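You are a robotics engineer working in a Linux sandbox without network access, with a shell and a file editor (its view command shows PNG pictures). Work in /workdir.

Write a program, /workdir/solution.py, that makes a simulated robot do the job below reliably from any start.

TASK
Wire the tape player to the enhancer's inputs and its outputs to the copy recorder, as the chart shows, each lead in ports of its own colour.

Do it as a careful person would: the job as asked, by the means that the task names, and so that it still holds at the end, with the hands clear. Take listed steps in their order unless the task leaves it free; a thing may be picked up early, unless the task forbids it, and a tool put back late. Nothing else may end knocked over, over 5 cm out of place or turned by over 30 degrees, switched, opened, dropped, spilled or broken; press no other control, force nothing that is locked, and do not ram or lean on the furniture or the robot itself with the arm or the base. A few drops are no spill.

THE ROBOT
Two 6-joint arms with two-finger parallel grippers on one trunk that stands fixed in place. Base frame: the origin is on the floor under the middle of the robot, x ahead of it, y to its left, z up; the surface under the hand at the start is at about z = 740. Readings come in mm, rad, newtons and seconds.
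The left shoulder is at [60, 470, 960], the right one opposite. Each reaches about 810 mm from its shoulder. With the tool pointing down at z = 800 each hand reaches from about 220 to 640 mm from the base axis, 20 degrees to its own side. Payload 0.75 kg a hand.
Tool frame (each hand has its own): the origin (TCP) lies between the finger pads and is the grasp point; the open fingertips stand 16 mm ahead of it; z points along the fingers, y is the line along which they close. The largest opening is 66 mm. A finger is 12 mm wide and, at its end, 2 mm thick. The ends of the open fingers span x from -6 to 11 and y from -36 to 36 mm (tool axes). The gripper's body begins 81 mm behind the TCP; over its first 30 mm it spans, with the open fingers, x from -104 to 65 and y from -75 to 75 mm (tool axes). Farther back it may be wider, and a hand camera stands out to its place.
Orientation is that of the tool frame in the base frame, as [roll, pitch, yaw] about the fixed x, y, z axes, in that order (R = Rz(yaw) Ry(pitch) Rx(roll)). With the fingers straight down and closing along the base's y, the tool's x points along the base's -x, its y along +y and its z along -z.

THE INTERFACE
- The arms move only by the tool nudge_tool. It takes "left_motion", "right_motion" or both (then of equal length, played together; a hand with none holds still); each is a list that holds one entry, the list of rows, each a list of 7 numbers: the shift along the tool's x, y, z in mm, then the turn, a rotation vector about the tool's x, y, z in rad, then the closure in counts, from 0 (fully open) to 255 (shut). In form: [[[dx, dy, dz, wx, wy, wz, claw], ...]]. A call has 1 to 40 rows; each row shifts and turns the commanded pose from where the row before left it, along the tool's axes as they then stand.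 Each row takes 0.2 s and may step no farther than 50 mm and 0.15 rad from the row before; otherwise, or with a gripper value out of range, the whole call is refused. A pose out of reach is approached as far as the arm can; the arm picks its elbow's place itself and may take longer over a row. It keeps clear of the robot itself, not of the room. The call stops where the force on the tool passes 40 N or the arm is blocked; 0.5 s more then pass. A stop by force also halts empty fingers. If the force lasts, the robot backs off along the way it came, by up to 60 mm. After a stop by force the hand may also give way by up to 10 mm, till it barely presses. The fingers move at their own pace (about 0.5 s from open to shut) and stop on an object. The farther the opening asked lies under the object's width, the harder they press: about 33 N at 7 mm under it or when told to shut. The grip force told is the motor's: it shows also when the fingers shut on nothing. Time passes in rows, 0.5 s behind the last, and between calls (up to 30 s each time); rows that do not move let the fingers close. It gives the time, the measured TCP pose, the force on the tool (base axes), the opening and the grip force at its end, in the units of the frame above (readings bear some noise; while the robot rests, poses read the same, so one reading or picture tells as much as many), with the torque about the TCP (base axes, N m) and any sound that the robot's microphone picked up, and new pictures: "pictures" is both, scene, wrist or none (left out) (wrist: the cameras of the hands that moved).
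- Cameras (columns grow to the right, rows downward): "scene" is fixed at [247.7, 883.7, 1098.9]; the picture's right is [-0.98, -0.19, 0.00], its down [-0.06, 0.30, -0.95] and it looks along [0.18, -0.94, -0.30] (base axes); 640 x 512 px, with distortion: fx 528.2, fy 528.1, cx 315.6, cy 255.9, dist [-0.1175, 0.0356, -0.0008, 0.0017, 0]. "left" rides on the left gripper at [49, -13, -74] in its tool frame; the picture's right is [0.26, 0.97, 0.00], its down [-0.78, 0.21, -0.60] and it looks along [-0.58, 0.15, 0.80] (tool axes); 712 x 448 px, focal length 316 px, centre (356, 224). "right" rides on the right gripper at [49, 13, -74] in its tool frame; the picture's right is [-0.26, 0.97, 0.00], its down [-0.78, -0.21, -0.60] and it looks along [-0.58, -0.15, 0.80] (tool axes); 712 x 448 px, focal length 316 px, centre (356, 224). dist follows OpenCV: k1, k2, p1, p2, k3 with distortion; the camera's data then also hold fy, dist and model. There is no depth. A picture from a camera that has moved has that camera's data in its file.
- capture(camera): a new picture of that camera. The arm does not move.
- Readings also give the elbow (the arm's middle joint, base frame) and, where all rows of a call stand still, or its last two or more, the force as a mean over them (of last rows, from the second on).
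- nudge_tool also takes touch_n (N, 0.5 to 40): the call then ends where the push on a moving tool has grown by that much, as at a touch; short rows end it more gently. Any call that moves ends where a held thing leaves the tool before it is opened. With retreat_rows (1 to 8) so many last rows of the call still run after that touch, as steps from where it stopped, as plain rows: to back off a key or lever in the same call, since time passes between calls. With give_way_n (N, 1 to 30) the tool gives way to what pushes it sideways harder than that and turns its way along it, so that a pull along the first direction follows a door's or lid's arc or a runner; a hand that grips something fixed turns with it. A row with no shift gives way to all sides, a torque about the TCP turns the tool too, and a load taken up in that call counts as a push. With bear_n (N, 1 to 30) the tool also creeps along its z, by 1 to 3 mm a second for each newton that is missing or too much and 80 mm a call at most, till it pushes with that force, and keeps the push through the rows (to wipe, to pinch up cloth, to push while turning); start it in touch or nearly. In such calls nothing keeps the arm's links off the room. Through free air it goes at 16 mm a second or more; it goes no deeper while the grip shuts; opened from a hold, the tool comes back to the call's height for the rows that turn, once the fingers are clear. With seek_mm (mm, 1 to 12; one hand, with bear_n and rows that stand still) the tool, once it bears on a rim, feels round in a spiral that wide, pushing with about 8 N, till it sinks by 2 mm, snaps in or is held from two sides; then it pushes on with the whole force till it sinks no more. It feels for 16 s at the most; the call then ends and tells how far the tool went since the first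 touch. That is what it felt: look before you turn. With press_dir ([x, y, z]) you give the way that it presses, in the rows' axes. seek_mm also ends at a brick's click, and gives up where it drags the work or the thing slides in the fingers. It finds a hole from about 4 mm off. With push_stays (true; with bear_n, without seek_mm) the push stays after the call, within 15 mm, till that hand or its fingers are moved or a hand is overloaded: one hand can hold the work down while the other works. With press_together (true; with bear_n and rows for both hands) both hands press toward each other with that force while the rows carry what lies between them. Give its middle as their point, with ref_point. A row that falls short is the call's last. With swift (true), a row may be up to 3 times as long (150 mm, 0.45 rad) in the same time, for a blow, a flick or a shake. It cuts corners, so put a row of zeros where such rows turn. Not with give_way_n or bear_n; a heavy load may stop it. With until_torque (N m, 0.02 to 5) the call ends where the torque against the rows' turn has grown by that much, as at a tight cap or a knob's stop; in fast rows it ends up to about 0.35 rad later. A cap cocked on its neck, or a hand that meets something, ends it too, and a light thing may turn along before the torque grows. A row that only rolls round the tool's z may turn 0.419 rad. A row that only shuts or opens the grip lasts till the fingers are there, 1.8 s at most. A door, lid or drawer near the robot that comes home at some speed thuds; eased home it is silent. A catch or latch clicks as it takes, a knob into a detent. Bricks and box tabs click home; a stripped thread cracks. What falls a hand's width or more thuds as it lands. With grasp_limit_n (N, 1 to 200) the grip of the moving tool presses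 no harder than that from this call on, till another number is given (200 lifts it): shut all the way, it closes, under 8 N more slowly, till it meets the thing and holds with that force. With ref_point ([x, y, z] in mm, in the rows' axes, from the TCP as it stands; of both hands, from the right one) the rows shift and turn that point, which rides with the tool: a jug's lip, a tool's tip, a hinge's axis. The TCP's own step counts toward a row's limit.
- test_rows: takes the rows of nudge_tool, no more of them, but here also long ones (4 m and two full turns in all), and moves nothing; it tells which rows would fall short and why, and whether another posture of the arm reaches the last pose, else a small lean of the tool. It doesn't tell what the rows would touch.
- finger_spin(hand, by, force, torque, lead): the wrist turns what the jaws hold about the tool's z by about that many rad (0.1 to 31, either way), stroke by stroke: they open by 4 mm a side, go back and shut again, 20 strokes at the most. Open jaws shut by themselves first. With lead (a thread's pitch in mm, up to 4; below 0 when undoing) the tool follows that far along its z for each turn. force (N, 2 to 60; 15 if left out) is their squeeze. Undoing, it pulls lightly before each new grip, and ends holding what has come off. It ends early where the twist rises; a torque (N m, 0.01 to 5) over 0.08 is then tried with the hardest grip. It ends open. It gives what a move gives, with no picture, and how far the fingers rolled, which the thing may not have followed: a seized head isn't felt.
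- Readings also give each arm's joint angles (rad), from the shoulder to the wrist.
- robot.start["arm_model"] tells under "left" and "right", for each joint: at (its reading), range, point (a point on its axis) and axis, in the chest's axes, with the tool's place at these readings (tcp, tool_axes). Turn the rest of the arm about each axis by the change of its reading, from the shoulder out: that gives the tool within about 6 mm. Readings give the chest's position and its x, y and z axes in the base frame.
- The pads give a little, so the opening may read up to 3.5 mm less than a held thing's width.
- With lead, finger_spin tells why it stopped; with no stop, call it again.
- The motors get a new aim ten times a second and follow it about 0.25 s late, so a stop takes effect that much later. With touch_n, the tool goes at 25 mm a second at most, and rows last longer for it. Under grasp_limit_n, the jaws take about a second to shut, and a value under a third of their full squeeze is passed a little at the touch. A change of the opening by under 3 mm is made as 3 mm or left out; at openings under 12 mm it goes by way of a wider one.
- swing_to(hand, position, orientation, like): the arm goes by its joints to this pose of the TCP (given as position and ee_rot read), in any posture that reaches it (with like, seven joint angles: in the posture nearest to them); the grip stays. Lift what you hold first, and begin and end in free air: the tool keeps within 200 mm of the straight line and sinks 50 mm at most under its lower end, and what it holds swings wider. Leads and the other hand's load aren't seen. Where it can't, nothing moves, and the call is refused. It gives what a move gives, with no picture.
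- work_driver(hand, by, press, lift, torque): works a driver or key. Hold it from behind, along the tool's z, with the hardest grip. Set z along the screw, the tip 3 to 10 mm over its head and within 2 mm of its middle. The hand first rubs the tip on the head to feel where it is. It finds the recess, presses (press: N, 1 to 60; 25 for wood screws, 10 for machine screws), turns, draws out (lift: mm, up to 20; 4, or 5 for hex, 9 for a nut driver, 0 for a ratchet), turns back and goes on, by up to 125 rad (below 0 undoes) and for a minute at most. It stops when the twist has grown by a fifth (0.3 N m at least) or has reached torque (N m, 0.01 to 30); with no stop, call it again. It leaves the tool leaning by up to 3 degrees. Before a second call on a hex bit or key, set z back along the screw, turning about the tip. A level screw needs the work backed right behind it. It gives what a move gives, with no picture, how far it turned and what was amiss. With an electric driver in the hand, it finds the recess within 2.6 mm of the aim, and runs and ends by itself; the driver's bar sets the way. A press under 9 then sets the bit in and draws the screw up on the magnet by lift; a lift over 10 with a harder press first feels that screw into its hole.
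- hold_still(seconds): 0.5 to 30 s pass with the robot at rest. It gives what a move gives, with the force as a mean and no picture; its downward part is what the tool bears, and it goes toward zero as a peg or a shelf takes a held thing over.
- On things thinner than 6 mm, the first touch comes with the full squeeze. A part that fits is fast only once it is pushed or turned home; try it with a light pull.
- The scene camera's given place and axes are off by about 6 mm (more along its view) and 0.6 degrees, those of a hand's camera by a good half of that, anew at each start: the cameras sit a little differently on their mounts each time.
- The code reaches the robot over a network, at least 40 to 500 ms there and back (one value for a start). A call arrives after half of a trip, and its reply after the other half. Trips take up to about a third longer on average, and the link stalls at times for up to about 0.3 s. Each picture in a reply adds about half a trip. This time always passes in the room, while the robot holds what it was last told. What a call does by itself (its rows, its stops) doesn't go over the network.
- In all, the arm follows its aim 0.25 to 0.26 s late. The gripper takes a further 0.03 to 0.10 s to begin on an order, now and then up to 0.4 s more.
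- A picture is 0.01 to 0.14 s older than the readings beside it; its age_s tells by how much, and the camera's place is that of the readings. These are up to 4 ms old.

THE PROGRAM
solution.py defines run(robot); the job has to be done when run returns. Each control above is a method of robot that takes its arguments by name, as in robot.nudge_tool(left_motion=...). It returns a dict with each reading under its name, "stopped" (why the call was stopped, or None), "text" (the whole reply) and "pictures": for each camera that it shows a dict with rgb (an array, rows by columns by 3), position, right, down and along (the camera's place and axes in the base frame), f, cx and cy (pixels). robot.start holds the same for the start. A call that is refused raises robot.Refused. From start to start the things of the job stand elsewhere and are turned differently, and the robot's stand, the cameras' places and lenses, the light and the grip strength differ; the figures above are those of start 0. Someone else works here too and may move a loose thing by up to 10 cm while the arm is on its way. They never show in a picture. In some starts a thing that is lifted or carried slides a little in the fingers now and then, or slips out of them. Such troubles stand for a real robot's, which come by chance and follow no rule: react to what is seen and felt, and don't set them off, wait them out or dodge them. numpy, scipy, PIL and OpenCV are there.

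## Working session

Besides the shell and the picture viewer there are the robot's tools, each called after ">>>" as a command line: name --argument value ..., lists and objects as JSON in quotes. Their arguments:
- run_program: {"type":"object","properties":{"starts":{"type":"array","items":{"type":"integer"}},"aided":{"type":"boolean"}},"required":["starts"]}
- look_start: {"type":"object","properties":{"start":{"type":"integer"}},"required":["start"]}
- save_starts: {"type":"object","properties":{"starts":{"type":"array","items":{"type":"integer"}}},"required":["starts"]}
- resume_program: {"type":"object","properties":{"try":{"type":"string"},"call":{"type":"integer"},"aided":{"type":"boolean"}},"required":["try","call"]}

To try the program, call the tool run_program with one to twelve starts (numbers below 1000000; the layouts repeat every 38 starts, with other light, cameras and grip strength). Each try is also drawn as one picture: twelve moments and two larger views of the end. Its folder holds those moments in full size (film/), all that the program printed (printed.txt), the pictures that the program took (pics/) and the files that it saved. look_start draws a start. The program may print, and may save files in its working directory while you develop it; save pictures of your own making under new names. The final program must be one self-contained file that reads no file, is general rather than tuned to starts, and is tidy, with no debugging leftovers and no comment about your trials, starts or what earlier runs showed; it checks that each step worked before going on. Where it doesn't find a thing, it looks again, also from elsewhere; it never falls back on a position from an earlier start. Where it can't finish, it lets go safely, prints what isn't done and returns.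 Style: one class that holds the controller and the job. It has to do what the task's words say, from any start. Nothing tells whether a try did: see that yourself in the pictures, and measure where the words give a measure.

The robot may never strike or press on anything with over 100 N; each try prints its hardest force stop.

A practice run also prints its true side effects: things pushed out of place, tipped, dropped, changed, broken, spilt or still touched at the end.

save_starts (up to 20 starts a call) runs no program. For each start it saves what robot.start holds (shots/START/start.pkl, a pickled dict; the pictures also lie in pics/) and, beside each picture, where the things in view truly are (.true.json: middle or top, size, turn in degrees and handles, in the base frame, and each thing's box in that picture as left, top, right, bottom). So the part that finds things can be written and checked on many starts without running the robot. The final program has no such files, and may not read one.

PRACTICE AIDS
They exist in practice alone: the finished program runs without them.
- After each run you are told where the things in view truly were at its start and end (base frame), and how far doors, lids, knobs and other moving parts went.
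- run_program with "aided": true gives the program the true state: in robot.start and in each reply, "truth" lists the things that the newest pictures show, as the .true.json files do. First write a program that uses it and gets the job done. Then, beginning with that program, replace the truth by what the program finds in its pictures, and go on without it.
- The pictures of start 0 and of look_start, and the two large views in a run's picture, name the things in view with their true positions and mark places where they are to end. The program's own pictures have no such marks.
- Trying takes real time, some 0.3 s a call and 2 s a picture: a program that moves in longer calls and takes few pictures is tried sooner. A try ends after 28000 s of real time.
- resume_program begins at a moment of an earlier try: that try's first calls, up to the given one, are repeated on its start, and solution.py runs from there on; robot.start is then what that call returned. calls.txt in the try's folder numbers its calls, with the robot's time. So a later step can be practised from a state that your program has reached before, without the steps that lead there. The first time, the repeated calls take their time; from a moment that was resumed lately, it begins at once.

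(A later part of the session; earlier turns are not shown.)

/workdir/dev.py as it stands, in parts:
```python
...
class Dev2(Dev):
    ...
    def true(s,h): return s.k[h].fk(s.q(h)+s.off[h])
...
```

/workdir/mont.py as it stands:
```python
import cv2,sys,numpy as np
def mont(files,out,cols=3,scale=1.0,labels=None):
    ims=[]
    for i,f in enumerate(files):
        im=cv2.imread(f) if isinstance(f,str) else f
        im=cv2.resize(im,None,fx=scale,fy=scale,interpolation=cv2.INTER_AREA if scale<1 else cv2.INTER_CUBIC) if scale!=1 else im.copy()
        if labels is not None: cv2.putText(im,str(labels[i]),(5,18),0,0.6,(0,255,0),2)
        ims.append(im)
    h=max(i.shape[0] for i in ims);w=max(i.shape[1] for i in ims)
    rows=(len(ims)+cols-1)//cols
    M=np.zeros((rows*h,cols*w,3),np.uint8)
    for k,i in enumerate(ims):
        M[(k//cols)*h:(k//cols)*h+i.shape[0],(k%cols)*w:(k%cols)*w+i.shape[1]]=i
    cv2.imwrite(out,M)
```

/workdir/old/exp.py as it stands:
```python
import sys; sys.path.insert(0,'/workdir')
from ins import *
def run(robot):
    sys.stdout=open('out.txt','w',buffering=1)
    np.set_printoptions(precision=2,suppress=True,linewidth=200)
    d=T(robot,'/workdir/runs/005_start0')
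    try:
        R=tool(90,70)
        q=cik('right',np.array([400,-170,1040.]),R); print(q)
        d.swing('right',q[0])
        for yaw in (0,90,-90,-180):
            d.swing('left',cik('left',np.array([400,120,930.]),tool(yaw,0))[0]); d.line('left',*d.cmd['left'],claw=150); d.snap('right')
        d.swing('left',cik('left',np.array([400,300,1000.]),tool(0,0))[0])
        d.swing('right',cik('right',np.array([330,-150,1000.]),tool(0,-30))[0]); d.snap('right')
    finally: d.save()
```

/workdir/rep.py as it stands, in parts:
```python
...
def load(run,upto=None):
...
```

```bash
cd /workdir && sed -n 860,1400p job.py; cat harness.py exp.py; cat sm.sh o.sh
```

```text
        log('  shut', forward(hand, self.joints(hand))[0] - place, self.state[hand + '_contact_force'], 'width', width)
        if not (0.7 < width < 6 if thing['behind'] else 8.5 < width < 14):
            self.set_claw(hand, AJAR)
        self.glide(hand, [top], 20)
        return held if self.claw[hand] == SHUT else None

    def push(self, hand, held, port, swivel):
        """Brings the pin to the hole and pushes along its axis, harder step by step; tells whether it snapped in."""
        def posture(depth):
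            return self.solve(hand, *self.seat_pose(held, port, swivel, -depth))

        def reached():
            place, axes = forward(hand, self.joints(hand))
            return (place + axes @ tip - port['place']) @ basis(port['axis'])

        tip = held['middle'] + TIP * held['axis']
        away, near, home = (posture(depth) for depth in (-24, -4, 14))
        if away is None or near is None or home is None or not self.settle(hand, near, away, 0.7, tip, port['axis']):
            return False
        start, step = self.aim[hand], (home - near) / 18
        places, axes = forward(hand, near + np.vstack([np.zeros(6), 1e-5 * np.eye(6)]))
        tips = places + axes @ tip
        newton = (tips[1:] - tips[0]) @ port['axis'] / 1e-5 / STIFFNESS
        self.play(hand, start + np.outer([2, 4, 6, 8], step))
        depth, snapped, trail = 4, False, [reached()]
        for force in (2, 4, 7, 10, 13, 16, 19, 22, 25):
            depth = np.clip(reached()[2] + 2, depth, 13)
            going = self.play(hand, np.linspace(self.aim[hand], start + (depth + 4) * step + force * newton, 4)[1:])
            snapped = 'snap' in str(self.state.get('heard'))
            trail.append(round(reached()[2], 1))
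            if snapped or not going or force >= 7 and reached()[2] < 0.3 * force + 1:
                break
        log('  push', trail, reached(), force, self.state[hand + '_contact_force'], extra(self.state))
        self.play(hand, np.linspace(self.aim[hand], start + (min(reached()[2], 14) + 4) * step, 4)[1:])
        if not snapped:
            self.play(hand, np.linspace(self.aim[hand], start + away - near, 5)[1:])
        return snapped

    def insert(self, hand, held, port):
        """Carries the plug to its port, pushes it home and lets go."""
        held = self.inspect(hand, held)
        for attempt, miss in enumerate(np.r_[np.zeros((2, 2)), 1.7 * direction(np.radians([90, 270, 0, 180]))]):
            plan = held and self.plan_seating(hand, held, port, self.joints(hand))
            log(' seating', plan)
            if not plan:
                return False
            self.travel(hand, self.solve(hand, *self.seat_pose(held, port, plan[1], 20)), held, 25)
            held = self.inspect(hand, held)
            if held is None:
                return False
            hole = self.find_hole(self.views[-1], port)
            log('  hole', None if hole is None else (hole - port['place']) @ basis(port['axis']))
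            place = (port['place'] if hole is None else hole) + basis(port['axis'])[:, :2] @ miss
            if self.push(hand, held, dict(port, place=place), plan[1]):
                port['filled'] = True
                self.set_claw(hand, AJAR)
                place, axes = forward(hand, self.joints(hand))
                self.glide(hand, [self.shift_to(hand, self.joints(hand), place - back * axes[:, 2] + rise * UP)
                                  for back, rise in ((35, 0), (70, 15))], 20)
                return True
        return False

    def hemmed_in(self, places):
        """How deep places lie in the strips before the devices, where cables will come to hang."""
        depths = []
        for row, width, depth in ((self.rows[0], 110, 100), (self.rows[0], 150, 45), (self.rows[1] + self.rows[2], 180, 105),
                                  (self.rows[3], 150, 45), (self.rows[3], 110, 100)):
            middle, axes = row_frame(row)
            local = (places[..., :2] - middle[:2]) @ axes[:2, :2]
            depths.append(np.minimum(local[..., 0] + depth, width - np.abs(local[..., 1])))
        return np.max(depths, 0)

    def spots(self, chart, plug, port):
        """Places and headings for laying a plug down within its cable's reach, the barest and nearest first."""
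        side = HANDS[port['hand']]
        deck = self.rows[0 if side > 0 else 3][1]['place']
        tints = chart[..., :3].max(2)
        cv2.circle(tints, np.int32(plug['place'][:2] - CHART_CORNER)[::-1].tolist(), 20, 0, -1)
        bare = cv2.distanceTransform(np.uint8((tints < 0.3) & (chart[..., 4] > 0)), cv2.DIST_L2, 3)
        places = np.stack(np.meshgrid(np.arange(max(255, deck[0] - 235), deck[0] - 60, 15),
                                      deck[1] + side * np.arange(-320, 171, 15)), -1).reshape(-1, 2)
        costs = (np.linalg.norm(places - plug['place'][:2], axis=1) / 60 - np.minimum(on_chart(bare, places), 35) / 8
                 + np.maximum(self.hemmed_in(places) + 25, 0) / 8)
        for other in self.ports:
            if other['filled'] and (other['hand'], other['colour']) == (port['hand'], port['colour']):
                costs += np.maximum(np.linalg.norm(places - other['place'][:2], axis=1) - 0.85 * CABLE, 0)
        natural = np.radians(90 * side * (-1 if port['axis'][2] else 1))
        choices = [(cost + abs(swerve) - np.cos(natural + swerve - plug['heading']), *place, natural + swerve)
                   for swerve in np.radians([0, -30, 30, -60, 60]) for cost, place in zip(costs, places)]
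        return [dict(colour=plug['colour'], place=np.array([x, y, LYING]), heading=heading, behind=0)
                for _, x, y, heading in sorted(choices)[:300]]

    def put_down(self, hand, held, thing, lean, plug, port, chart):
        """Lays a plug down on the first of the spots from which it can be taken straight to its port."""
        best = None
        for spot in self.spots(chart, plug, port) + [plug]:
            swerve = spot['heading'] - plug['heading']
            place, axes, _ = self.grasp_pose(dict(thing, place=spot['place'] + turn(2, swerve) @ (thing['place'] - plug['place']),
                                                  heading=thing['heading'] + swerve), lean, 0)
            poses = [(place + rise * UP, axes) for rise in (5, 50)]
            if self.ease(hand, poses, 29):
                plan = self.plan_direct(port['hand'], spot, port)
                rating = plan[0] - abs(plan[2]) if plan else 0
                if best is None or rating > best[0] + 0.5:
                    best = rating, spot, [self.solve(hand, *pose) for pose in poses]
                if rating > 15:
                    break
        log(' spot', best and (best[0], best[1]['place'], np.degrees(best[1]['heading'])))
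        if best:
            self.laid.append(best[1]['place'])
            low, high = best[2]
            self.travel(hand, high, held, 25)
            self.glide(hand, [low], 12)
            self.set_claw(hand, AJAR)
            self.glide(hand, [high], 20)

    def check_ports(self, hand):
        """Looks whether the ports on this hand's side that were filled still are: an empty one shows its hole."""
        self.unchecked.discard(hand)
        side = HANDS[hand]
        for row in self.rows:
            filled = [port for port in row if port['filled'] and port['hand'] == hand]
            for heading, lean in ((25, 25), (-15, 25), (-55, 25)) if filled else ():
                view = (self.look_at(hand, row[1]['place'], 220, side * heading, lean, 0.5)
                        or self.look_at(hand, row[1]['place'], 270, side * heading, lean, 0.5))
                for port in filled if view else ():
                    hole = self.find_hole(view, port)
                    log('  check', len(self.views), port['colour'], None if hole is None else np.linalg.norm(hole - port['place']))
                    if hole is not None and np.linalg.norm(hole - port['place']) < 3:
                        port['filled'] = False

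    def loose_plugs(self, hand, views, doubt):
        """A chart of this hand's side, and the plugs lying there, each with the course of its cable."""
        chart = self.chart(views)
        divide = row_frame(self.rows[1] + self.rows[2])[0][1]
        plugs = find_plugs(chart, doubt)
        for plug in plugs:
            cable = plug['cable'] = trace(chart, plug)
            onward = unit(cable[-1] - plug['place'][:2])
            middle = cable[36] if len(cable) > 36 else cable[-1] + 3.5 * (36 - len(cable)) * onward
            plug['side'] = HANDS[hand] * (middle[1] - divide)
            plug['outer'] = HANDS[hand] * (plug['place'][1] - middle[1]) > 0
        plugs = [plug for plug in plugs if len(plug['cable']) > 3]
        log('plugs', len(self.views), ' '.join('%s(%d,%d,%d;%d,%d;%.2f)' % (p['colour'][0], *p['place'][:2], np.degrees(p['heading']), len(p['cable']), p['side'], crowding(chart, p)) for p in plugs))
        return chart, plugs

    def allot(self, hand, plugs):
        """Pairs the open ports on this hand's side with the plugs of the leads that belong there."""
        pairs = []
        for colour in COLOURS:
            ports = [port for port in self.ports if port['colour'] == colour and not port['filled']]
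            alone = all(port['hand'] == hand for port in ports) and not self.unchecked
            ports = sorted((port for port in ports if port['hand'] == hand), key=lambda port: abs(port['axis'][2]))
            own = sorted((plug for plug in plugs if plug['colour'] == colour and (alone or plug['side'] > -20)),
                         key=lambda plug: -plug['side'])[:len(ports)]
            own.sort(key=lambda plug: -HANDS[hand] * plug['place'][1])
            pairs += zip(own, ports[1:] if len(own) == 1 < len(ports) and not own[0]['outer'] else ports)
        return pairs

    def plan_shift(self, hand, chart, plug, by_cable):
        """The best way to take a plug, or else its cable, just to lay it elsewhere: (rating, thing, lean, roll)."""
        things, cable = [plug], plug['cable']
        for step in range(3, min(len(cable) - 2, 26), 2):
            toward = cable[step - 2] - cable[step + 2]
            things.append(dict(colour=plug['colour'], place=np.r_[cable[step], TABLE + 2], behind=23 + 5 * step,
                               heading=np.arctan2(toward[1], toward[0])))
        plans = []
        for thing in things:
            cost = 60 * crowding(chart, thing) + (4 + thing['behind'] / 40 if thing['behind'] else 8 * by_cable)
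            leans, rolls = ((0, -15, 15), (0, -10, 10)) if thing['behind'] else (range(-20, 41, 10), range(-28, 29, 7))
            plans += [(rating - cost - abs(lean - 15 * (not thing['behind'])) / 30, thing, lean, roll)
                      for rating, lean, roll, _, _ in self.grasps(hand, thing, leans, rolls)]
        return max(plans, key=lambda plan: plan[0], default=None)

    def next_step(self, hand, chart, pairs, due):
        """The best thing to do next: clear a plug from before the devices, seat one, or lay one so that it can be seated."""
        steps = []
        hemmed = [plug for plug, _ in pairs if self.hemmed_in(plug['place']) > 0
                  and all(np.linalg.norm(plug['place'] - place) > 30 for place in self.laid)]
        for plug, port in pairs:
            urgent, ready = any(plug is other for other in hemmed), any(port is other for other in due)
            plan, crowded = None, crowding(chart, plug)
            if ready and not (urgent and len(hemmed) > 1) and (crowded < 0.03 or port['tries'] > 1):
                plan = self.plan_direct(hand, plug, port)
            direct = plan is not None and plan[0] > 10
            if direct:
                plan = (plan[0] - 60 * crowded, plug, *plan[1:])
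            elif urgent or ready:
                plan = self.plan_shift(hand, chart, plug, port['tries'] % 3 == 2)
            if plan:
                steps.append((plan[0] + 30 * urgent - 12 * port['tries'], *plan[1:], plug, port, direct))
        return max(steps, key=lambda step: step[0])[1:] if steps else None

    def search(self, hand):
        """Closer pictures of this hand's half of the table."""
        side, middle = HANDS[hand], row_frame(self.rows[1] + self.rows[2])[0]
        places = [(90, across) for across in (-60, 90, 240, 390)] + [(220, across) for across in (420, 200, -20)]
        return [self.look_down(hand, np.array([middle[0] - before, middle[1] + side * across, TABLE]), 0) for before, across in places]

    def wire(self, hand):
        """Fills the deck's ports on this hand's side and then the enhancer's, from the outside in."""
        deck, enhancer = self.rows[:2] if hand == 'left' else (self.rows[3], self.rows[2][::-1])
        for _ in range(24):
            if hand in self.unchecked:
                self.check_ports(hand)
            deck_open, enhancer_open = ([port for port in row if not port['filled'] and port['tries'] < 8] for row in (deck, enhancer))
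            if not deck_open + enhancer_open:
                return
            chart, plugs = self.loose_plugs(hand, self.sweep(hand), 0)
            step = self.next_step(hand, chart, self.allot(hand, plugs), deck_open or enhancer_open[:1])
            if step is None:
                chart, plugs = self.loose_plugs(hand, self.search(hand), 0.15)
                pairs = self.allot(hand, plugs)
                step = (self.next_step(hand, chart, pairs, deck_open or enhancer_open[:1])
                        or self.next_step(hand, chart, pairs, enhancer_open))
            if step is None:
                log('no plan')
                return
            thing, lean, roll, plug, port, direct = step
            log('plan', port['colour'], 'enh' if port['axis'][2] else 'deck', plug['place'], 'behind', thing['behind'], lean, roll, 'direct' if direct else 'shift')
            port['tries'] += 1
            held = self.pick(hand, thing, lean, roll)
            if held and direct and self.insert(hand, held, port):
                if len(deck_open + enhancer_open) == 1:
                    self.unchecked.add(hand)
            elif held and self.state[hand + '_grip_width'] > 0.7:
                self.put_down(hand, held, thing, lean, plug, port, chart)
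                port['tries'] -= 0 if direct else 0.6

    def run(self):
        if self.survey_ports():
            log('surveyed', len(self.views), self.ports[1]['place'], self.ports[5]['place'], self.ports[10]['place'], np.abs(self.fit[:, :2]).mean())
            for hand in 2 * list(HANDS):
                if hand in self.unchecked or not all(port['filled'] for port in self.ports if port['hand'] == hand):
                    self.wire(hand)
                    self.park(hand)
        log('filled', [int(port['filled']) for port in self.ports])


def log(*a):
    print(*a)


def extra(r):
    return [l for l in r['text'].split('\n') if not l.startswith(('t:', 'left', 'right', 'chest', 'stops'))]


class Spy:
    def __init__(s, robot):
        s.rb = robot; s.start = robot.start; s.Refused = robot.Refused; s.log = []; s.job = None
    def __getattr__(s, name):
        def call(**kw):
            r = getattr(s.rb, name)(**kw)
            s.log.append(dict(name=name, kw=kw, r=r))
            return r
        return call
    def save(s):
        import pickle
        pickle.dump((s.start, s.log), open('log.pkl', 'wb'))


def restore(robot, run):
    import pickle, sys
    sys.stdout = open('out.txt', 'w', buffering=1)
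    np.set_printoptions(precision=1, suppress=True, linewidth=200, legacy='1.25')
    s, L = pickle.load(open('/workdir/runs/' + run + '/log.pkl', 'rb'))
    spy = Spy(robot); now = spy.start; spy.start = s
    j = Job(spy)
    j.error, j.rows = pickle.load(open('/workdir/runs/' + run + '/cal.pkl', 'rb')); j.ports = sum(j.rows, [])
    for l in L[:53]:
        r = l['r']
        if 'left_joint angles' in r: j.state = r
        for h, p in r['pictures'].items(): j.keep(h, p)
    j.state = robot.hold_still(seconds=0.5)
    for h in HANDS:
        w = j.state[h + '_grip_width']; j.claw[h] = 0 if w > 50 else AJAR if w > 20 else SHUT
        j.swing(h, j.aim_for(h, j.joints(h)))
    return j, spy

def run(robot):
    import sys,pickle,copy
    sys.stdout=open('out.txt','w',buffering=1)
    np.set_printoptions(precision=1,suppress=True,linewidth=200,legacy='1.25')
    spy=Spy(robot); j=Job(spy)
    global log
    log=lambda *a: print(len(spy.log),*a)
    try:
        j.run()
    except Exception:
        import traceback; traceback.print_exc(file=sys.stdout)
    finally:
        spy.save()
        pickle.dump((j.error,[[{k:v for k,v in p.items() if k!='seen'} for p in r] for r in j.rows]),open('cal.pkl','wb'))
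#!/bin/bash
for d in runs/$1_*; do f=$d/out.txt; echo "$(basename $d) $(grep filled $f | cut -d' ' -f3- | tr -d ' ,') direct $(grep -c 'direct$' $f) shift $(grep -c 'behind 0 .*shift$' $f) cable $(grep ' plan ' $f | grep -vc 'behind 0') pushes $(grep -c ' push ' $f) snaps $(grep -c 'heard: snap' $f) noplan $(grep -c 'no plan' $f) $(grep -c Traceback $f) $(grep ' ! ' $f | cut -c1-70 | tr -s ' ' | tr '\n' ' ')"; done
#!/bin/bash
grep -v "settle" runs/$1/out.txt | cut -c1-${2:-220}
```

```bash
cd /workdir && ls; ls runs | tail -30; cat rep.py pt.py drag.py cov.py
```

```text
__pycache__
calib.py
cov.py
dev.py
drag.py
e1.py
e_pinch.py
exp.py
f0.txt
f4.txt
fake.py
fit.py
harness.py
hole.py
idk.py
ih.py
ih2.py
ins.py
job.py
kin.py
mont.py
o.sh
old
pics
ports.py
ps.py
ps2.py
ps3.py
ps4.py
pt.py
rect.py
rep.py
runs
shots
show.py
sm.sh
solution.py
start0
t.py
v
vis.py
013_start3
013_start5
013_start7
014_start45
014_start47
014_start51
014_start54
015_start51
016_start51
017_start51
018_start51
019_start51
020_start51
021_start51
022_start45
022_start47
022_start51
023_start45
024_start38
024_start39
024_start40
024_start41
024_start42
024_start43
024_start44
024_start45
024_start46
024_start48
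024_start50
024_start54
import pickle,glob,sys,importlib
from job import *
from mont import mont
np.set_printoptions(precision=2,suppress=True,linewidth=200)
def load(run,upto=None):
    s,L=pickle.load(open(run+'/log.pkl','rb'))
    class Rb: start=s
    j=Job(Rb); truth={}
    def tr(r):
        for t in r.get('truth',[]): truth[(t['name'],*np.round(np.array(t['centre'])/1))]=t
    tr(s)
    for i,l in enumerate(L[:upto]):
        r=l['r']; tr(r)
        if 'left_joint angles' in r: j.state=r
        for h,p in r['pictures'].items():
            if h!='scene': v=j.keep(h,p); v['truth']=r.get('truth',[]); v['call']=i
    j.truth=list(truth.values()); j.L=L
    return j
def gam(rgb,g=0.7): return (255*(np.clip(rgb[...,::-1],0,255)/255.)**g).astype('uint8')
def loadc(run):
    j=load(run); j.error,j.rows=pickle.load(open(run+'/cal.pkl','rb')); j.ports=sum(j.rows,[]); return j
def loadc(run):
    j=load(run); j.error,j.rows=pickle.load(open(run+'/cal.pkl','rb')); j.ports=sum(j.rows,[]); return j
from rep import *
import time
def draw(j,ch,plugs,truth=(),tr=True):
    im=ch[...,0:1]*[0,0,255]+ch[...,1:2]*[0,220,255]+ch[...,2:3]*[255,255,255]+ch[...,4:5]*50*(1-ch[...,3:4])+(1-ch[...,4:5])*[60,0,0]
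    im=np.clip(im,0,255).astype('uint8').copy()
    P=lambda p:tuple(np.int32(np.round((np.array(p)[:2]-CHART_CORNER)[::-1])).tolist())
    for p in plugs:
        cv2.arrowedLine(im,P(p['place']),P(p['place'][:2]+35*direction(p['heading'])),(0,255,0),1)
        if tr:
            t=trace(ch,p)
            for a in t[::2]: cv2.circle(im,P(a),1,(255,120,0),-1)
            cv2.circle(im,P(t[-1]),5,(255,0,255),1)
    return im[::-1,::-1]
def cmp(plugs,truth):
    T=[t for t in truth if 'plug' in t['name']]; out=[]
    for p in plugs:
        c=p['place'][:2]+2*direction(p['heading'])
        d=[np.linalg.norm(c-t['centre'][:2]) if t['name'].startswith(p['colour']) else 999 for t in T]
        t=T[int(np.argmin(d))]; out.append(f"{p['colour'][0]} {p['shape']:.2f}/{p['tail']:.2f} "+(f"{min(d):.1f} {(np.degrees(p['heading'])-t['yaw']+90)%180-90:.0f}" if min(d)<15 else str(c.round())))
    return ' | '.join(out)
if __name__=='__main__':
    ims=[]
    for run in sorted(glob.glob('runs/014*')):
        j=loadc(run); V=[v for h in HANDS for v in [v for v in j.views if v['hand']==h][-3:]]
        t=time.time(); ch=j.chart(V); t1=time.time(); plugs=find_plugs(ch); print(run,len(plugs),round(t1-t,1),round(time.time()-t1,1),cmp(plugs,j.truth))
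        ims.append(draw(j,ch,plugs)[130:,100:-100])
    mont(ims,'v/a.png',1)
from rep import *
from pt import draw
import re,sys
ims=[];lab=[]
for run in sorted(glob.glob('runs/%s_*'%sys.argv[1])):
    j=loadc(run); lines=open(run+'/out.txt').read().split('\n')
    ev=[]
    for l in lines:
        w=l.split()
        if len(w)>2 and w[1]=='plugs': ev.append(dict(n=int(w[2]),pl=[(m[0],*map(int,m[1:])) for m in re.findall(r'(\w)\((-?\d+),(-?\d+),(-?\d+);(\d+),(-?\d+)',l)],snap=False,plan=None))
        elif len(w)>2 and w[1]=='plan': ev[-1]['plan']=w[2:4]
        elif 'heard: snap' in l: ev[-1]['snap']=True
    for a,b in zip(ev,ev[1:]):
        hand=j.views[a['n']-1]['hand']
        if not(a['snap'] and a['plan'][1]=='enh' and j.views[b['n']-1]['hand']==hand): continue
        out=[];mx=0
        for p in a['pl']:
            if p[5]>0 and p[0]!=a['plan'][0][0]:
                c=[q for q in b['pl'] if q[0]==p[0] and q[5]>0]
                d=(c[0][1]-p[1],c[0][2]-p[2]) if c else (999,0); out.append((p[0],d)); mx=max(mx,np.hypot(*d))
        print(run[-2:],hand[0],a['plan'][0][0],out,end=' | ')
        if a['plan'][0]=='white':
            for p in j.ports: p['filled']=False
            ch=j.chart(j.views[a['n']-3:a['n']]); im=draw(j,ch,[],tr=False)
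            y=j.rows[0 if hand=='left' else 3][1]['place']; c=int(700-y[1]); r=int(720-y[0])
            im=im[max(r-30,0):r+320,c-130:c+400] if hand=='left' else im[max(r-30,0):r+320,c-400:c+130][:,::-1]
            ims.append(im); lab.append(run[-2:]+hand[0]+' '+' '.join('%s%d,%d'%(k,*d) for k,d in out))
    print()
mont(ims,'v/a.png',4,0.8,lab)
from rep import *
ims=[]
SW=eval(sys.argv[1])
for run in sorted(glob.glob('runs/024_*')):
    s,L=pickle.load(open(run+'/log.pkl','rb')); del L
    class Rb: start=s
    j=Job(Rb); j.error,j.rows=pickle.load(open(run+'/cal.pkl','rb')); j.ports=sum(j.rows,[])
    for p in j.ports: p['filled']=False
    out=[]
    if len(sys.argv)>2:
      for p in j.ports[3:9]:
        r=[]
        for hand in HANDS:
            best=max([(j.plan_seating(hand,j.grasp_pose(dict(colour='red',place=np.array([0,0,LYING]),heading=0),lean,0)[2],p,PARKED) or (0,0))[0] for lean in (32,37,42)]); r.append(best)
        out.append('%.1f/%.1f'%tuple(r)); p['filled']=p['hand']=='left'
      print(run[-2:],j.ports[5]['place'][:2].round(),*out)
    for p in j.ports: p['filled']=True
    hand='right' if int(run[-2:])%2 else 'left'; side=HANDS[hand]; middle=row_frame(j.rows[1]+j.rows[2])[0]; V=[]
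    def travel(hand,q): j.q=q
    j.travel=travel; j.look=lambda hand: dict(hand=hand,reading=j.q-j.error[hand][:6],opening=66,rgb=np.full((448,712,3),100,np.uint8),focal=316,centre=np.array([356,224]))
    for before,across,heading,lean,above in SW:
        V.append(j.look_at(hand,np.array([middle[0]-before,middle[1]+side*across,TABLE]),370,side*heading,lean,above))
    cnt=sum(j.chart([v])[...,4] for v in V if v); im=np.dstack([np.uint8(np.minimum(cnt,3)*80)]*3)
    x=j.rows[0][1]['place'][0]
    cv2.rectangle(im,(int(700+middle[1]-side*130),int(x-290-120)),(int(700+middle[1]+side*520),int(x-120)),(0,255,0),2)
    im=im[:500][::-1,::-side]; c=int(700-side*middle[1]); im=np.pad(im,((0,0),(100,0),(0,0)))[:,max(c-480,0):c+330].copy(); cv2.putText(im,run[-2:]+str([int(v is not None) for v in V]),(5,40),0,1.2,(0,0,255),2); ims.append(im)
mont(ims,'v/a.png',4,0.4)
```

View /workdir/start0/pics/000_scene.png

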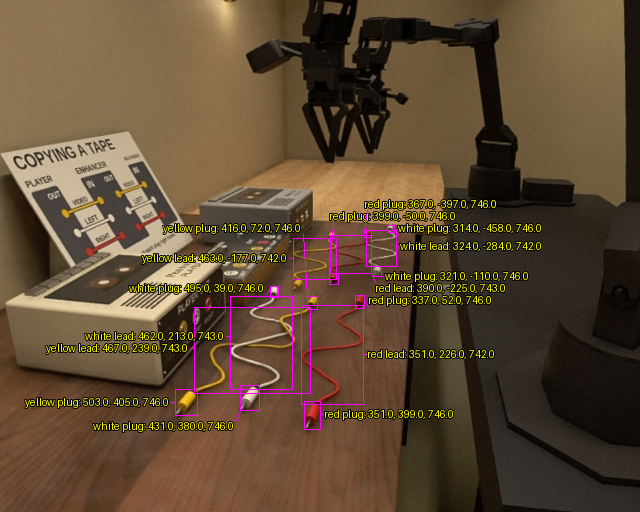

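```bash
cd /workdir && ./o.sh 024_start40 200 | grep -E "plan|plugs|shut|heard|spot" | sed -n 1,70p; cat e_pinch.py
```

```text
64 plugs 31 w(460,182,270;48,276;0.11) y(356,450,104;81,235;0.00) y(444,115,285;81,202;0.00) r(274,521,91;79,289;0.00) w(287,22,97;80,-208;0.09) y(335,71,105;81,-148;0.00) r(282,174,263;79,276;0.00) r
64 plan white enh [460.3 182.8 746.5] behind 38 0 0 shift
72   shut [-2.   1.3 -1.4] [-2.6, 1.2, 7.6] width 1.9
73  spot (15.770157600944025, array([405. , 177.2, 746.5]), -90.0)
83 plugs 35 w(394,179,253;49,280;0.00) y(443,116,290;81,203;0.00) y(354,451,101;81,240;0.00) r(274,521,91;80,290;0.00) w(286,22,97;80,-208;0.09) r(281,174,264;79,276;0.00) y(334,71,105;81,-148;0.00) r
83 plan red deck [274.3 521.3 746.5] behind 0 40 0 direct
92   shut [ 0.7  0.2 -1.1] [-1.7, -1.2, 3.3] width 11.4
106   push [array([ 0.8, -0.3,  3.2]), 5.3, 6.7, 10.0, 11.1, 11.7, 12.9, 15.8] [ 1.5  0.6 15.8] 19 [-14.3, -1.2, -5.0] ['heard: snap']
115 plugs 41 w(394,180,253;49,281;0.00) y(354,452,101;81,241;0.00) y(444,117,290;81,206;0.00) y(335,72,106;81,-146;0.00) w(287,24,96;80,-205;0.09) r(275,162,283;73,250;0.00) r(240,66,117;81,-139;0.00)
115 plan yellow deck [354.8 452.1 746.5] behind 0 40 0 direct
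123   shut [ 1.1  0.  -1.3] [-4.5, 1.0, 3.1] width 11.4
140   push [array([ 0. , -0.6,  3.3]), 4.6, 6.5, 9.5, 10.9, 11.8, 12.7, 15.9] [ 1.1  0.2 15.9] 19 [-11.9, -1.6, -5.6] ['heard: snap']
149 plugs 47 w(394,181,253;48,282;0.00) y(443,119,290;74,205;0.00) y(335,73,105;81,-145;0.00) w(287,25,97;80,-203;0.10) r(276,162,284;73,249;0.00) w(307,-328,273;81,-223;0.00) r(356,-259,280;81,-159;0
163 plugs 54 y(337,77,102;31,-157;0.00) w(465,531,86;20,312;0.00) y(446,119,289;76,208;0.00) w(290,30,94;16,-196;0.00) r(275,172,282;8,257;0.00) w(683,706,100;81,590;0.01)
163 plan yellow enh [446.1 119.  746.5] behind 0 10 0 shift
171   shut [-2.3  0.3 -0.8] [-5.2, 3.6, 6.3] width 11.4
172  spot (15.879674456503984, array([420. ,  87.2, 746.5]), -90.0)
182 plugs 58 w(395,179,244;48,272;0.00) y(418,86,269;75,187;0.00) w(287,24,97;80,-206;0.10) r(276,162,284;73,251;0.00) y(334,72,105;81,-146;0.00) w(307,-330,271;81,-225;0.00) r(356,-261,280;81,-160;0.
196 plugs 65 y(337,77,101;31,-156;0.00) y(421,92,271;77,188;0.00) w(465,531,86;20,312;0.00) w(290,30,94;15,-195;0.00) r(275,172,282;9,258;0.00) w(685,707,265;81,841;0.00)
196 plan white deck [685.8 707.2 746.5] behind 0 -10 21 shift
204 plugs 69 w(394,179,244;46,272;0.00) y(418,86,269;75,187;0.00) w(287,23,97;80,-207;0.10) r(276,163,280;77,249;0.00) y(334,72,105;81,-146;0.00) r(355,-262,280;81,-162;0.00) w(306,-331,270;81,-224;0.
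218 plugs 76 y(337,78,101;31,-155;0.00) y(421,92,271;77,189;0.00) w(464,531,87;20,312;0.00) w(290,30,94;15,-195;0.00) r(275,173,284;9,258;0.00) w(681,706,269;81,841;0.00)
218 plan white deck [682.  706.6 746.5] behind 0 -10 21 shift
226 plugs 80 w(394,179,243;49,271;0.00) y(418,85,269;75,187;0.00) y(333,72,105;81,-147;0.00) w(286,23,97;81,-206;0.10) r(275,163,281;72,249;0.00) w(304,-332,271;81,-227;0.00) r(353,-263,280;81,-162;0.
240 plugs 87 y(338,76,101;32,-155;0.00) y(421,92,271;77,191;0.00) w(466,532,86;21,313;0.00) r(276,172,284;9,257;0.00) w(291,29,95;15,-195;0.00)
240 plan white deck [466.5 532.1 746.5] behind 0 -20 0 shift
248   shut [-2.7 -0.4 -1.8] [-4.3, 0.0, 9.3] width 11.8
249  spot (15.979579427173057, array([390. , 522.2, 746.5]), 90.0)
259 plugs 91 w(395,180,243;81,272;0.00) w(392,517,100;81,315;0.00) y(418,86,269;76,186;0.00) w(287,24,97;80,-205;0.10) r(276,162,281;73,248;0.00) y(334,73,105;81,-146;0.00) w(305,-330,272;81,-224;0.00
259 plan white deck [392.1 517.  746.5] behind 0 22 0 direct
267   shut [-2.3  0.6 -1.4] [-1.6, -1.8, 5.0] width 11.8
280   push [array([ 0.2, -0.5,  3.4]), 5.0, 5.8, 8.7, 10.3, 11.6, 15.7] [ 0.5 -0.  15.7] 16 [-13.4, 1.1, -4.0] ['heard: snap']
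289 plugs 97 w(395,179,238;51,241;0.00) y(420,91,267;75,185;0.00) y(334,74,105;81,-144;0.00) w(287,25,97;80,-205;0.09) r(276,162,286;77,251;0.00) w(307,-327,272;81,-222;0.00) r(355,-259,280;81,-157;0.
289 plan white enh [395.6 179.7 746.5] behind 0 37 0 direct
297   shut [ 1.6 -0.1 -0.6] [-2.9, 1.6, 4.9] width 11.8
309   push [array([-1.3, -0.6,  1.5]), 4.0, 5.3, 9.2, 11.1, 15.6] [-1.5  0.3 15.6] 13 [-1.1, 1.2, 15.1] ['heard: snap']
318 plugs 103 y(423,126,234;24,210;0.00) y(334,73,105;81,-146;0.00) w(287,24,96;80,-204;0.10) r(276,163,282;73,248;0.00) w(305,-329,273;81,-225;0.00) r(240,68,118;81,-139;0.00) r(354,-260,280;81,-159;
318 plan yellow enh [423.5 126.2 746.5] behind 0 37 0 direct
326   shut [ 3.  -1.7 -0.1] [-1.9, 0.6, 2.8] width 11.4
340  spot (15.939532914151009, array([405. , 132.2, 746.5]), -90.0)
350 plugs 109 w(287,23,97;81,-207;0.10) y(404,131,206;65,227;0.00) y(334,71,106;81,-147;0.00) r(275,163,283;73,250;0.00) r(240,66,117;81,-141;0.00) w(305,-334,271;81,-228;0.00) r(355,-264,280;81,-163;
350 plan yellow enh [404.2 131.7 746.5] behind 0 32 0 direct
358   shut [ 0.6 -0.2 -0.2] [-2.9, 1.7, 2.0] width 11.8
402   push [array([-1.6,  1.3,  2.4]), 4.2, 5.7, 9.1, 10.2, 15.0] [-1.4  1.5 15. ] 13 [2.9, -0.5, 12.7] ['heard: snap']
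411 plugs 118 w(287,24,96;80,-206;0.10) y(334,72,105;81,-147;0.00) r(276,162,282;73,250;0.00) w(305,-330,270;81,-225;0.00) r(354,-261,281;81,-161;0.00) r(240,66,118;81,-138;0.00) y(401,-273,279;81,-18
411 plan red enh [276.1 162.2 746.5] behind 0 42 -7 direct
420   shut [ 3.5  0.3 -0.8] [-1.1, 1.3, 2.7] width 11.8
433   push [array([-0.5,  1.4,  0.7]), 2.1, 5.7, 9.3, 9.9, 14.3] [ 0.8 -0.3 14.3] 13 [2.4, -1.8, 14.0] ['heard: snap']
455 plugs 130 w(308,-314,273;79,216;0.00) y(401,-261,281;81,166;0.00) r(355,-250,289;81,152;0.00) w(286,34,96;79,204;0.00) y(334,77,101;81,149;0.00)
455 plan yellow deck [ 401.9 -261.1  746.5] behind 0 40 0 direct
464   shut [ 0.7  1.  -0.9] [-2.1, 1.2, 5.1] width 11.4
478   push [array([0.2, 0.6, 3. ]), 3.0, 3.4, 7.0, 10.5, 11.6, 16.2] [-0.4  0.  16.2] 16 [-14.1, 0.4, -3.3] ['heard: snap']
487 plugs 136 w(308,-314,273;80,216;0.00) w(286,34,95;80,202;0.00) r(355,-249,289;81,152;0.00) y(335,78,101;79,157;0.00)
487 plan red deck [ 355.4 -249.9  746.5] behind 0 40 0 direct
495   shut [ 1.4  0.8 -0.9] [-3.3, -1.6, 4.0] width 11.8
519   push [array([0.2, 0.6, 1.8]), 1.7, 5.1, 9.1, 10.8, 12.1, 15.9] [-0.4 -0.5 15.9] 16 [-16.3, 0.8, -1.5] ['heard: snap']
528 plugs 143 w(308,-315,273;79,216;0.00) w(287,33,94;80,205;0.00) y(334,78,101;80,157;0.00)
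528 plan white deck [ 308.9 -315.   746.5] behind 0 40 0 direct
536   shut [ 2.2  0.2 -1.1] [-2.6, -1.2, 4.1] width 11.8
551   push [array([ 1.2, -0.6,  3. ]), 5.7, 6.9, 10.1, 11.6, 11.7, 16.3] [ 0.6 -0.5 16.3] 16 [-16.9, 0.0, -1.8] ['heard: snap']
560 plugs 149 w(290,19,97;75,222;0.05) y(334,78,101;79,158;0.00)
560 plan white enh [290.2  19.7 746.5] behind 0 10 0 shift
568   shut [-1.2  0.2  2.7] [-0.8, 1.0, 8.4] width 11.4
569  spot (15.264979596577096, array([315. ,  18.6, 746.5]), 90.0)
579 plugs 153 w(313,15,94;75,225;0.00) y(335,78,101;79,157;0.00)
579 plan white enh [314.   15.6 746.5] behind 0 42 0 direct
588   shut [ 1.3 -0.1  0.2] [-2.3, -2.3, 2.5] width 11.8
602   push [array([1. , 0. , 4.1]), 7.1, 9.9, 10.5, 11.1, 11.1, 11.1, 16.0] [ 1.1  0.8 16. ] 19 [1.8, 2.7, 19.1] ['heard: snap']
611 plugs 159 y(363,46,111;81,176;0.00)
625 plugs 166 y(370,42,112;50,183;0.00) w(545,-88,40;55,296;0.03) r(502,-98,56;17,293;0.00) r(458,-134,237;16,115;0.08) w(478,-197,48;28,396;0.06) y(454,-190,229;62,129;0.00)

def run(robot):
    j, spy = restore(robot, '022_start45')
    global log
    log=lambda *a: print(len(spy.log),*a)
    j.orient_ports()
    for p in j.ports: p['filled']=False; p['tries']=0
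    try:
        for hand in ('left','right'):
            for k in (1,5,3) if hand=='left' else (1,0,2):
                chart, plugs = j.loose_plugs(hand, j.sweep(hand), 0)
                plug, port = j.allot(hand, plugs)[k]
                _, thing, lean, roll = j.plan_shift(hand, chart, plug, 3)
                log('plan', plug['place'], thing['behind'], lean, roll)
                held = j.pick(hand, thing, lean, roll)
                j.look(hand)
                log('width', j.state[hand+'_grip_width'], len(j.views))
                if held: j.put_down(hand, held, lean, j.spots(chart, plug, port) + [plug], port)
            chart, plugs = j.loose_plugs(hand, j.sweep(hand), 0)
            j.park(hand)
    except Exception:
        import traceback, sys; traceback.print_exc(file=sys.stdout)
    spy.save()
```

```bash
cd /workdir && ./o.sh 024_start45 200 | grep -E "plan|plugs|shut|spot" | sed -n 1,70p; cat mont.py; nproc; free -g
```

```text
64 plugs 31 w(374,-25,266;81,173;0.00) r(402,440,68;79,314;0.00) y(289,-3,255;81,198;0.00) y(364,334,74;81,216;0.00) r(278,118,246;79,312;0.00) r(455,-30,92;43,-150;0.00) w(264,-430,269;80,-225;0.00) 
64 plan white deck [399.3 321.6 746.5] behind 0 20 0 shift
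73   shut [1.3 0.5 0.5] [1.8, -0.6, 6.8] width 12.8
74  spot (16.499521484172536, array([315.5, 321.3, 746.5]), 90.0)
84 plugs 35 w(321,317,90;81,212;0.06) w(374,-25,267;81,160;0.00) r(376,412,33;78,309;0.00) y(289,-3,255;81,201;0.00) y(364,333,76;81,215;0.00) r(271,111,283;78,309;0.00) w(263,-431,268;79,-223;0.00) w
84 plan red deck [376.6 412.4 746.5] behind 0 40 0 direct
94   shut [0.8 0.8 0.1] [-5.7, -0.3, 6.9] width 11.4
121 plugs 41 w(321,318,92;81,211;0.00) w(375,-26,267;81,159;0.00) y(290,-3,256;81,201;0.00) y(364,333,78;81,213;0.00) r(261,103,277;71,273;0.00) w(278,-88,90;79,-209;0.00) r(456,-32,92;43,-151;0.00) w
121 plan yellow deck [364.6 334.  746.5] behind 0 40 0 direct
130   shut [ 1.8 -0.2  0.1] [-3.0, 1.4, 4.3] width 11.2
152 plugs 47 w(376,-24,267;81,161;0.00) y(292,6,255;76,212;0.00) r(261,104,278;72,274;0.00) w(321,318,93;81,211;0.00) w(267,-429,268;79,-224;0.00) w(279,-86,90;78,-207;0.00) r(457,-29,93;42,-150;0.00)
152 plan white deck [321.  318.1 746.5] behind 0 40 0 direct
160   shut [ 1.3 -0.6 -0.2] [-0.9, -0.4, 3.5] width 11.6
193 plugs 54 w(375,-25,269;79,163;0.00) y(291,6,256;77,214;0.00) r(258,103,272;72,269;0.00) w(263,-428,267;80,-223;0.00) r(455,-30,92;43,-150;0.00) w(277,-85,89;78,-206;0.00) r(462,-379,276;28,-181;0.
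193 plan white enh [375.2 -25.2 746.5] behind 0 32 0 direct
202   shut [ 0.6 -0.7  0.3] [-4.6, 5.4, 2.6] width 11.6
262 plugs 63 y(291,6,255;77,214;0.00) r(257,103,272;72,268;0.00) w(263,-428,267;79,-222;0.00) r(455,-30,94;43,-148;0.00) w(277,-85,90;78,-205;0.00) r(462,-379,276;28,-180;0.00) y(446,-113,93;44,-231;0
262 plan yellow enh [291.2   6.2 746.5] behind 0 42 0 direct
271   shut [ 4.1 -0.7  0.1] [0.2, 1.5, 2.2] width 11.6
293 plugs 69 r(257,102,271;72,268;0.00) r(456,-33,93;44,-152;0.00) w(262,-433,267;80,-226;0.00) w(277,-88,90;79,-206;0.00) r(463,-385,276;28,-187;0.00) y(437,-462,271;35,-276;0.00) y(447,-116,94;81,-2
293 plan red enh [258.  102.  746.5] behind 0 42 -7 direct
301   shut [ 3.  -0.3 -0.3] [-1.5, 2.3, 3.4] width 11.6
332 plugs 80 w(263,-430,268;79,227;0.00) w(276,-83,93;80,211;0.00) r(464,-379,269;81,170;0.00) y(446,-111,88;81,231;0.00) y(437,-457,262;81,266;0.00) r(455,-28,90;81,152;0.00)
332 plan yellow enh [ 446.7 -111.5  746.5] behind 0 0 0 shift
341   shut [-3.4 -0.4  0.8] [-6.0, -4.3, 6.9] width 11.6
342  spot (16.23141555225971, array([ 395.8, -118.5,  746.5]), 90.0)
352 plugs 84 w(262,-430,268;79,228;0.00) y(388,-120,102;47,236;0.00) w(277,-84,90;79,213;0.00) r(463,-380,269;81,172;0.00) r(451,-42,79;49,164;0.00) y(436,-457,260;33,277;0.00)
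352 plan red enh [451.6 -42.4 746.5] behind 0 20 0 shift
360   shut [ 2.  -2.3  0.8] [-4.0, -4.7, 5.6] width 11.6
361  spot (15.748828875274588, array([395.8, -43.5, 746.5]), 90.0)
371 plugs 88 w(262,-429,268;80,227;0.00) y(375,-127,119;81,235;0.00) w(276,-82,90;79,212;0.00) r(463,-379,269;81,169;0.00) r(393,-40,107;49,160;0.00) y(437,-457,261;81,267;0.00)
371 plan yellow deck [ 437.1 -457.4  746.5] behind 0 -20 0 shift
379   shut [-1.6 -1.5 -0.2] [-3.5, -0.4, 7.9] width 11.6
380  spot (15.923933053725484, array([ 395.8, -493.5,  746.5]), -90.0)
390 plugs 92 w(263,-429,268;79,226;0.00) y(374,-128,119;81,250;0.00) y(396,-489,269;81,297;0.00) r(468,-382,271;81,171;0.00) w(277,-83,89;79,211;0.00) r(393,-43,107;49,162;0.00)
390 plan red deck [ 468.8 -382.9  746.5] behind 0 20 21 shift
398   shut [-1.3 -0.8 -0. ] [-1.8, -0.1, 3.3] width 11.2
399  spot (16.04815437013619, array([ 365.8, -358.5,  746.5]), -90.0)
409 plugs 96 w(262,-429,268;79,226;0.00) y(371,-110,103;81,228;0.00) y(401,-472,269;81,262;0.00) w(277,-83,90;79,211;0.00) r(361,-360,263;81,192;0.00) r(394,-43,108;81,165;0.00)
409 plan white deck [ 263.  -429.4  746.5] behind 0 40 0 direct
417   shut [-0.8  0.3 -0.5] [-4.9, 2.4, 9.2] width 11.4
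439 plugs 102 y(371,-111,104;81,230;0.00) y(401,-472,270;81,261;0.00) w(279,-135,105;78,260;0.00) r(361,-361,263;81,193;0.00) r(394,-44,108;81,165;0.00)
439 plan red deck [ 361.8 -361.8  746.5] behind 0 40 0 direct
447   shut [ 0.8 -0.5 -0.3] [-3.7, -1.7, 5.9] width 11.2
469 plugs 108 y(401,-470,269;81,264;0.00) w(281,-138,113;79,250;0.00) y(368,-107,98;81,229;0.00) r(394,-44,107;81,164;0.00)
469 plan yellow deck [ 401.7 -470.9  746.5] behind 0 34 0 direct
477   shut [ 1.   0.1 -0.2] [-4.3, -0.2, 4.2] width 11.4
500 plugs 114 w(280,-138,115;79,249;0.00) y(366,-102,97;80,215;0.00) r(395,-44,107;81,158;0.00)
500 plan white enh [ 280.7 -138.8  746.5] behind 0 37 0 direct
508   shut [0.7 0.1 1.2] [-2.1, 0.0, 1.6] width 11.6
544 plugs 121 y(366,-103,97;80,212;0.00) r(394,-45,107;80,160;0.00)
544 plan red enh [394.7 -45.2 746.5] behind 0 37 0 direct
552   shut [2.8 0.6 0.5] [-1.1, -0.7, 1.1] width 11.6
616 plugs 131 
630 plugs 138 r(472,-333,345;46,191;0.06) w(642,-194,16;12,208;0.00)
630 no plan
637 plugs 141 y(486,-72,74;48,203;0.00)
637 plan yellow enh [486.4 -72.2 746.5] behind 148 0 0 shift
645   shut [-0.3 -0.1  1.2] [-1.0, -1.1, 7.5] width 1.8
646  spot (16.05660403234538, array([395.8, -73.5, 746.5]), 90.0)
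656 plugs 145 y(462,-75,116;51,193;0.01)
656 plan yellow enh [462.9 -75.2 746.5] behind 0 -20 -7 shift
664 plugs 149 y(462,-72,84;54,186;0.00)
664 plan yellow enh [462.7 -72.1 746.5] behind 0 0 -7 shift
673   shut [ 0.3 -0.7  1.3] [-1.5, 0.1, 3.4] width 11.6
674  spot (16.05660403234538, array([395.8, -73.5, 746.5]), 90.0)
684 plugs 153 y(422,-75,133;52,169;0.00)
684 plan yellow enh [422.2 -75.2 746.5] behind 0 32 -7 direct
692   shut [2.1 1.8 0.6] [-0.6, -0.8, 2.6] width 11.6
708  spot (16.05660403234538, array([395.8, -73.5, 746.5]), 90.0)
import cv2,sys,numpy as np
def mont(files,out,cols=3,scale=1.0,labels=None):
    ims=[]
    for i,f in enumerate(files):
        im=cv2.imread(f) if isinstance(f,str) else f
        im=cv2.resize(im,None,fx=scale,fy=scale,interpolation=cv2.INTER_AREA if scale<1 else cv2.INTER_CUBIC) if scale!=1 else im.copy()
        if labels is not None: cv2.putText(im,str(labels[i]),(5,18),0,0.6,(0,255,0),2)
        ims.append(im)
    h=max(i.shape[0] for i in ims);w=max(i.shape[1] for i in ims)
    rows=(len(ims)+cols-1)//cols
    M=np.zeros((rows*h,cols*w,3),np.uint8)
    for k,i in enumerate(ims):
        M[(k//cols)*h:(k//cols)*h+i.shape[0],(k%cols)*w:(k%cols)*w+i.shape[1]]=i
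    cv2.imwrite(out,M)
2
               total        used        free      shared  buff/cache   available
Mem:               3           0           2           0           1           3
Swap:              0           0           0
```

```bash
cd /workdir && ls shots | tr '\n' ' '; ls shots/0 shots/0/pics; python3 -c "
import json
d=json.load(open('shots/0/pics/000_scene.true.json'))
for t in (d if isinstance(d,list) else d['things']): print(t)
" | cut -c1-250
```

```text
0 1 10 11 12 13 14 15 16 17 18 19 2 20 21 22 23 24 25 26 27 28 29 3 30 31 32 33 34 35 36 37 4 5 6 7 8 9 shots/0:
pics
start.pkl

shots/0/pics:
000_left.json
000_left.png
000_left.true.json
000_right.json
000_right.png
000_right.true.json
000_scene.json
000_scene.png
000_scene.true.json
{'name': 'red lead', 'centre': [351.0, 226.0, 742.0], 'corners': [[338.0, 75.0, 746.0], [338.0, 75.0, 746.0], [350.0, 376.0, 746.0], [350.0, 376.0, 746.0]], 'top_z': 746.0, 'box': [301, 305, 363, 404]}
{'name': 'red plug', 'centre': [351.0, 399.0, 746.0], 'size': [13.0, 13.0, 50.0], 'yaw': 165.0, 'tilt': 90, 'foot_top_z': [740.0, 753.0], 'box': [304, 401, 320, 429]}
{'name': 'red plug', 'centre': [337.0, 52.0, 746.0], 'size': [13.0, 13.0, 50.0], 'yaw': 166.0, 'tilt': 90, 'foot_top_z': [740.0, 753.0], 'box': [355, 295, 364, 308]}
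{'name': 'yellow lead', 'centre': [467.0, 239.0, 743.0], 'corners': [[417.0, 95.0, 746.0], [417.0, 95.0, 746.0], [502.0, 382.0, 746.0], [502.0, 382.0, 746.0]], 'top_z': 746.0, 'box': [194, 307, 310, 393]}
{'name': 'yellow plug', 'centre': [503.0, 405.0, 746.0], 'size': [13.0, 13.0, 50.0], 'yaw': 169.0, 'tilt': 90, 'foot_top_z': [740.0, 753.0], 'box': [175, 389, 197, 415]}
{'name': 'yellow plug', 'centre': [416.0, 72.0, 746.0], 'size': [13.0, 13.0, 50.0], 'yaw': 177.0, 'tilt': 90, 'foot_top_z': [739.0, 754.0], 'box': [307, 296, 317, 309]}
{'name': 'white lead', 'centre': [462.0, 213.0, 743.0], 'corners': [[429.0, 357.0, 746.0], [490.0, 62.0, 746.0], [490.0, 62.0, 746.0], [429.0, 357.0, 746.0]], 'top_z': 747.0, 'box': [230, 296, 292, 389]}
{'name': 'white plug', 'centre': [431.0, 380.0, 746.0], 'size': [13.0, 13.0, 50.0], 'yaw': -1.0, 'tilt': 90, 'foot_top_z': [740.0, 753.0], 'box': [240, 385, 259, 410]}
{'name': 'white plug', 'centre': [495.0, 39.0, 746.0], 'size': [13.0, 13.0, 50.0], 'yaw': -177.0, 'tilt': 90, 'foot_top_z': [740.0, 753.0], 'box': [270, 286, 278, 297]}
{'name': 'white lead', 'centre': [324.0, -284.0, 742.0], 'corners': [[320.0, -133.0, 746.0], [315.0, -435.0, 746.0], [315.0, -435.0, 746.0], [320.0, -133.0, 746.0]], 'top_z': 746.0, 'box': [366, 230, 396, 266]}
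{'name': 'white plug', 'centre': [321.0, -110.0, 746.0], 'size': [13.0, 13.0, 50.0], 'yaw': 11.0, 'tilt': 90, 'foot_top_z': [740.0, 753.0], 'box': [373, 266, 381, 276]}
{'name': 'white plug', 'centre': [314.0, -458.0, 746.0], 'size': [13.0, 13.0, 50.0], 'yaw': 11.0, 'tilt': 90, 'foot_top_z': [740.0, 753.0], 'box': [387, 225, 394, 232]}
{'name': 'red lead', 'centre': [390.0, -225.0, 743.0], 'corners': [[397.0, -73.0, 746.0], [370.0, -374.0, 746.0], [370.0, -374.0, 746.0], [397.0, -73.0, 746.0]], 'top_z': 746.0, 'box': [330, 235, 371, 273]}
{'name': 'red plug', 'centre': [399.0, -50.0, 746.0], 'size': [13.0, 13.0, 50.0], 'yaw': 7.0, 'tilt': 90, 'foot_top_z': [740.0, 753.0], 'box': [329, 273, 338, 284]}
{'name': 'red plug', 'centre': [367.0, -397.0, 746.0], 'size': [13.0, 13.0, 50.0], 'yaw': -7.0, 'tilt': 90, 'foot_top_z': [739.0, 754.0], 'box': [364, 230, 371, 237]}
{'name': 'yellow lead', 'centre': [463.0, -177.0, 742.0], 'corners': [[461.0, -26.0, 746.0], [454.0, -328.0, 746.0], [454.0, -328.0, 746.0], [461.0, -26.0, 746.0]], 'top_z': 746.0, 'box': [293, 238, 336, 279]}
```

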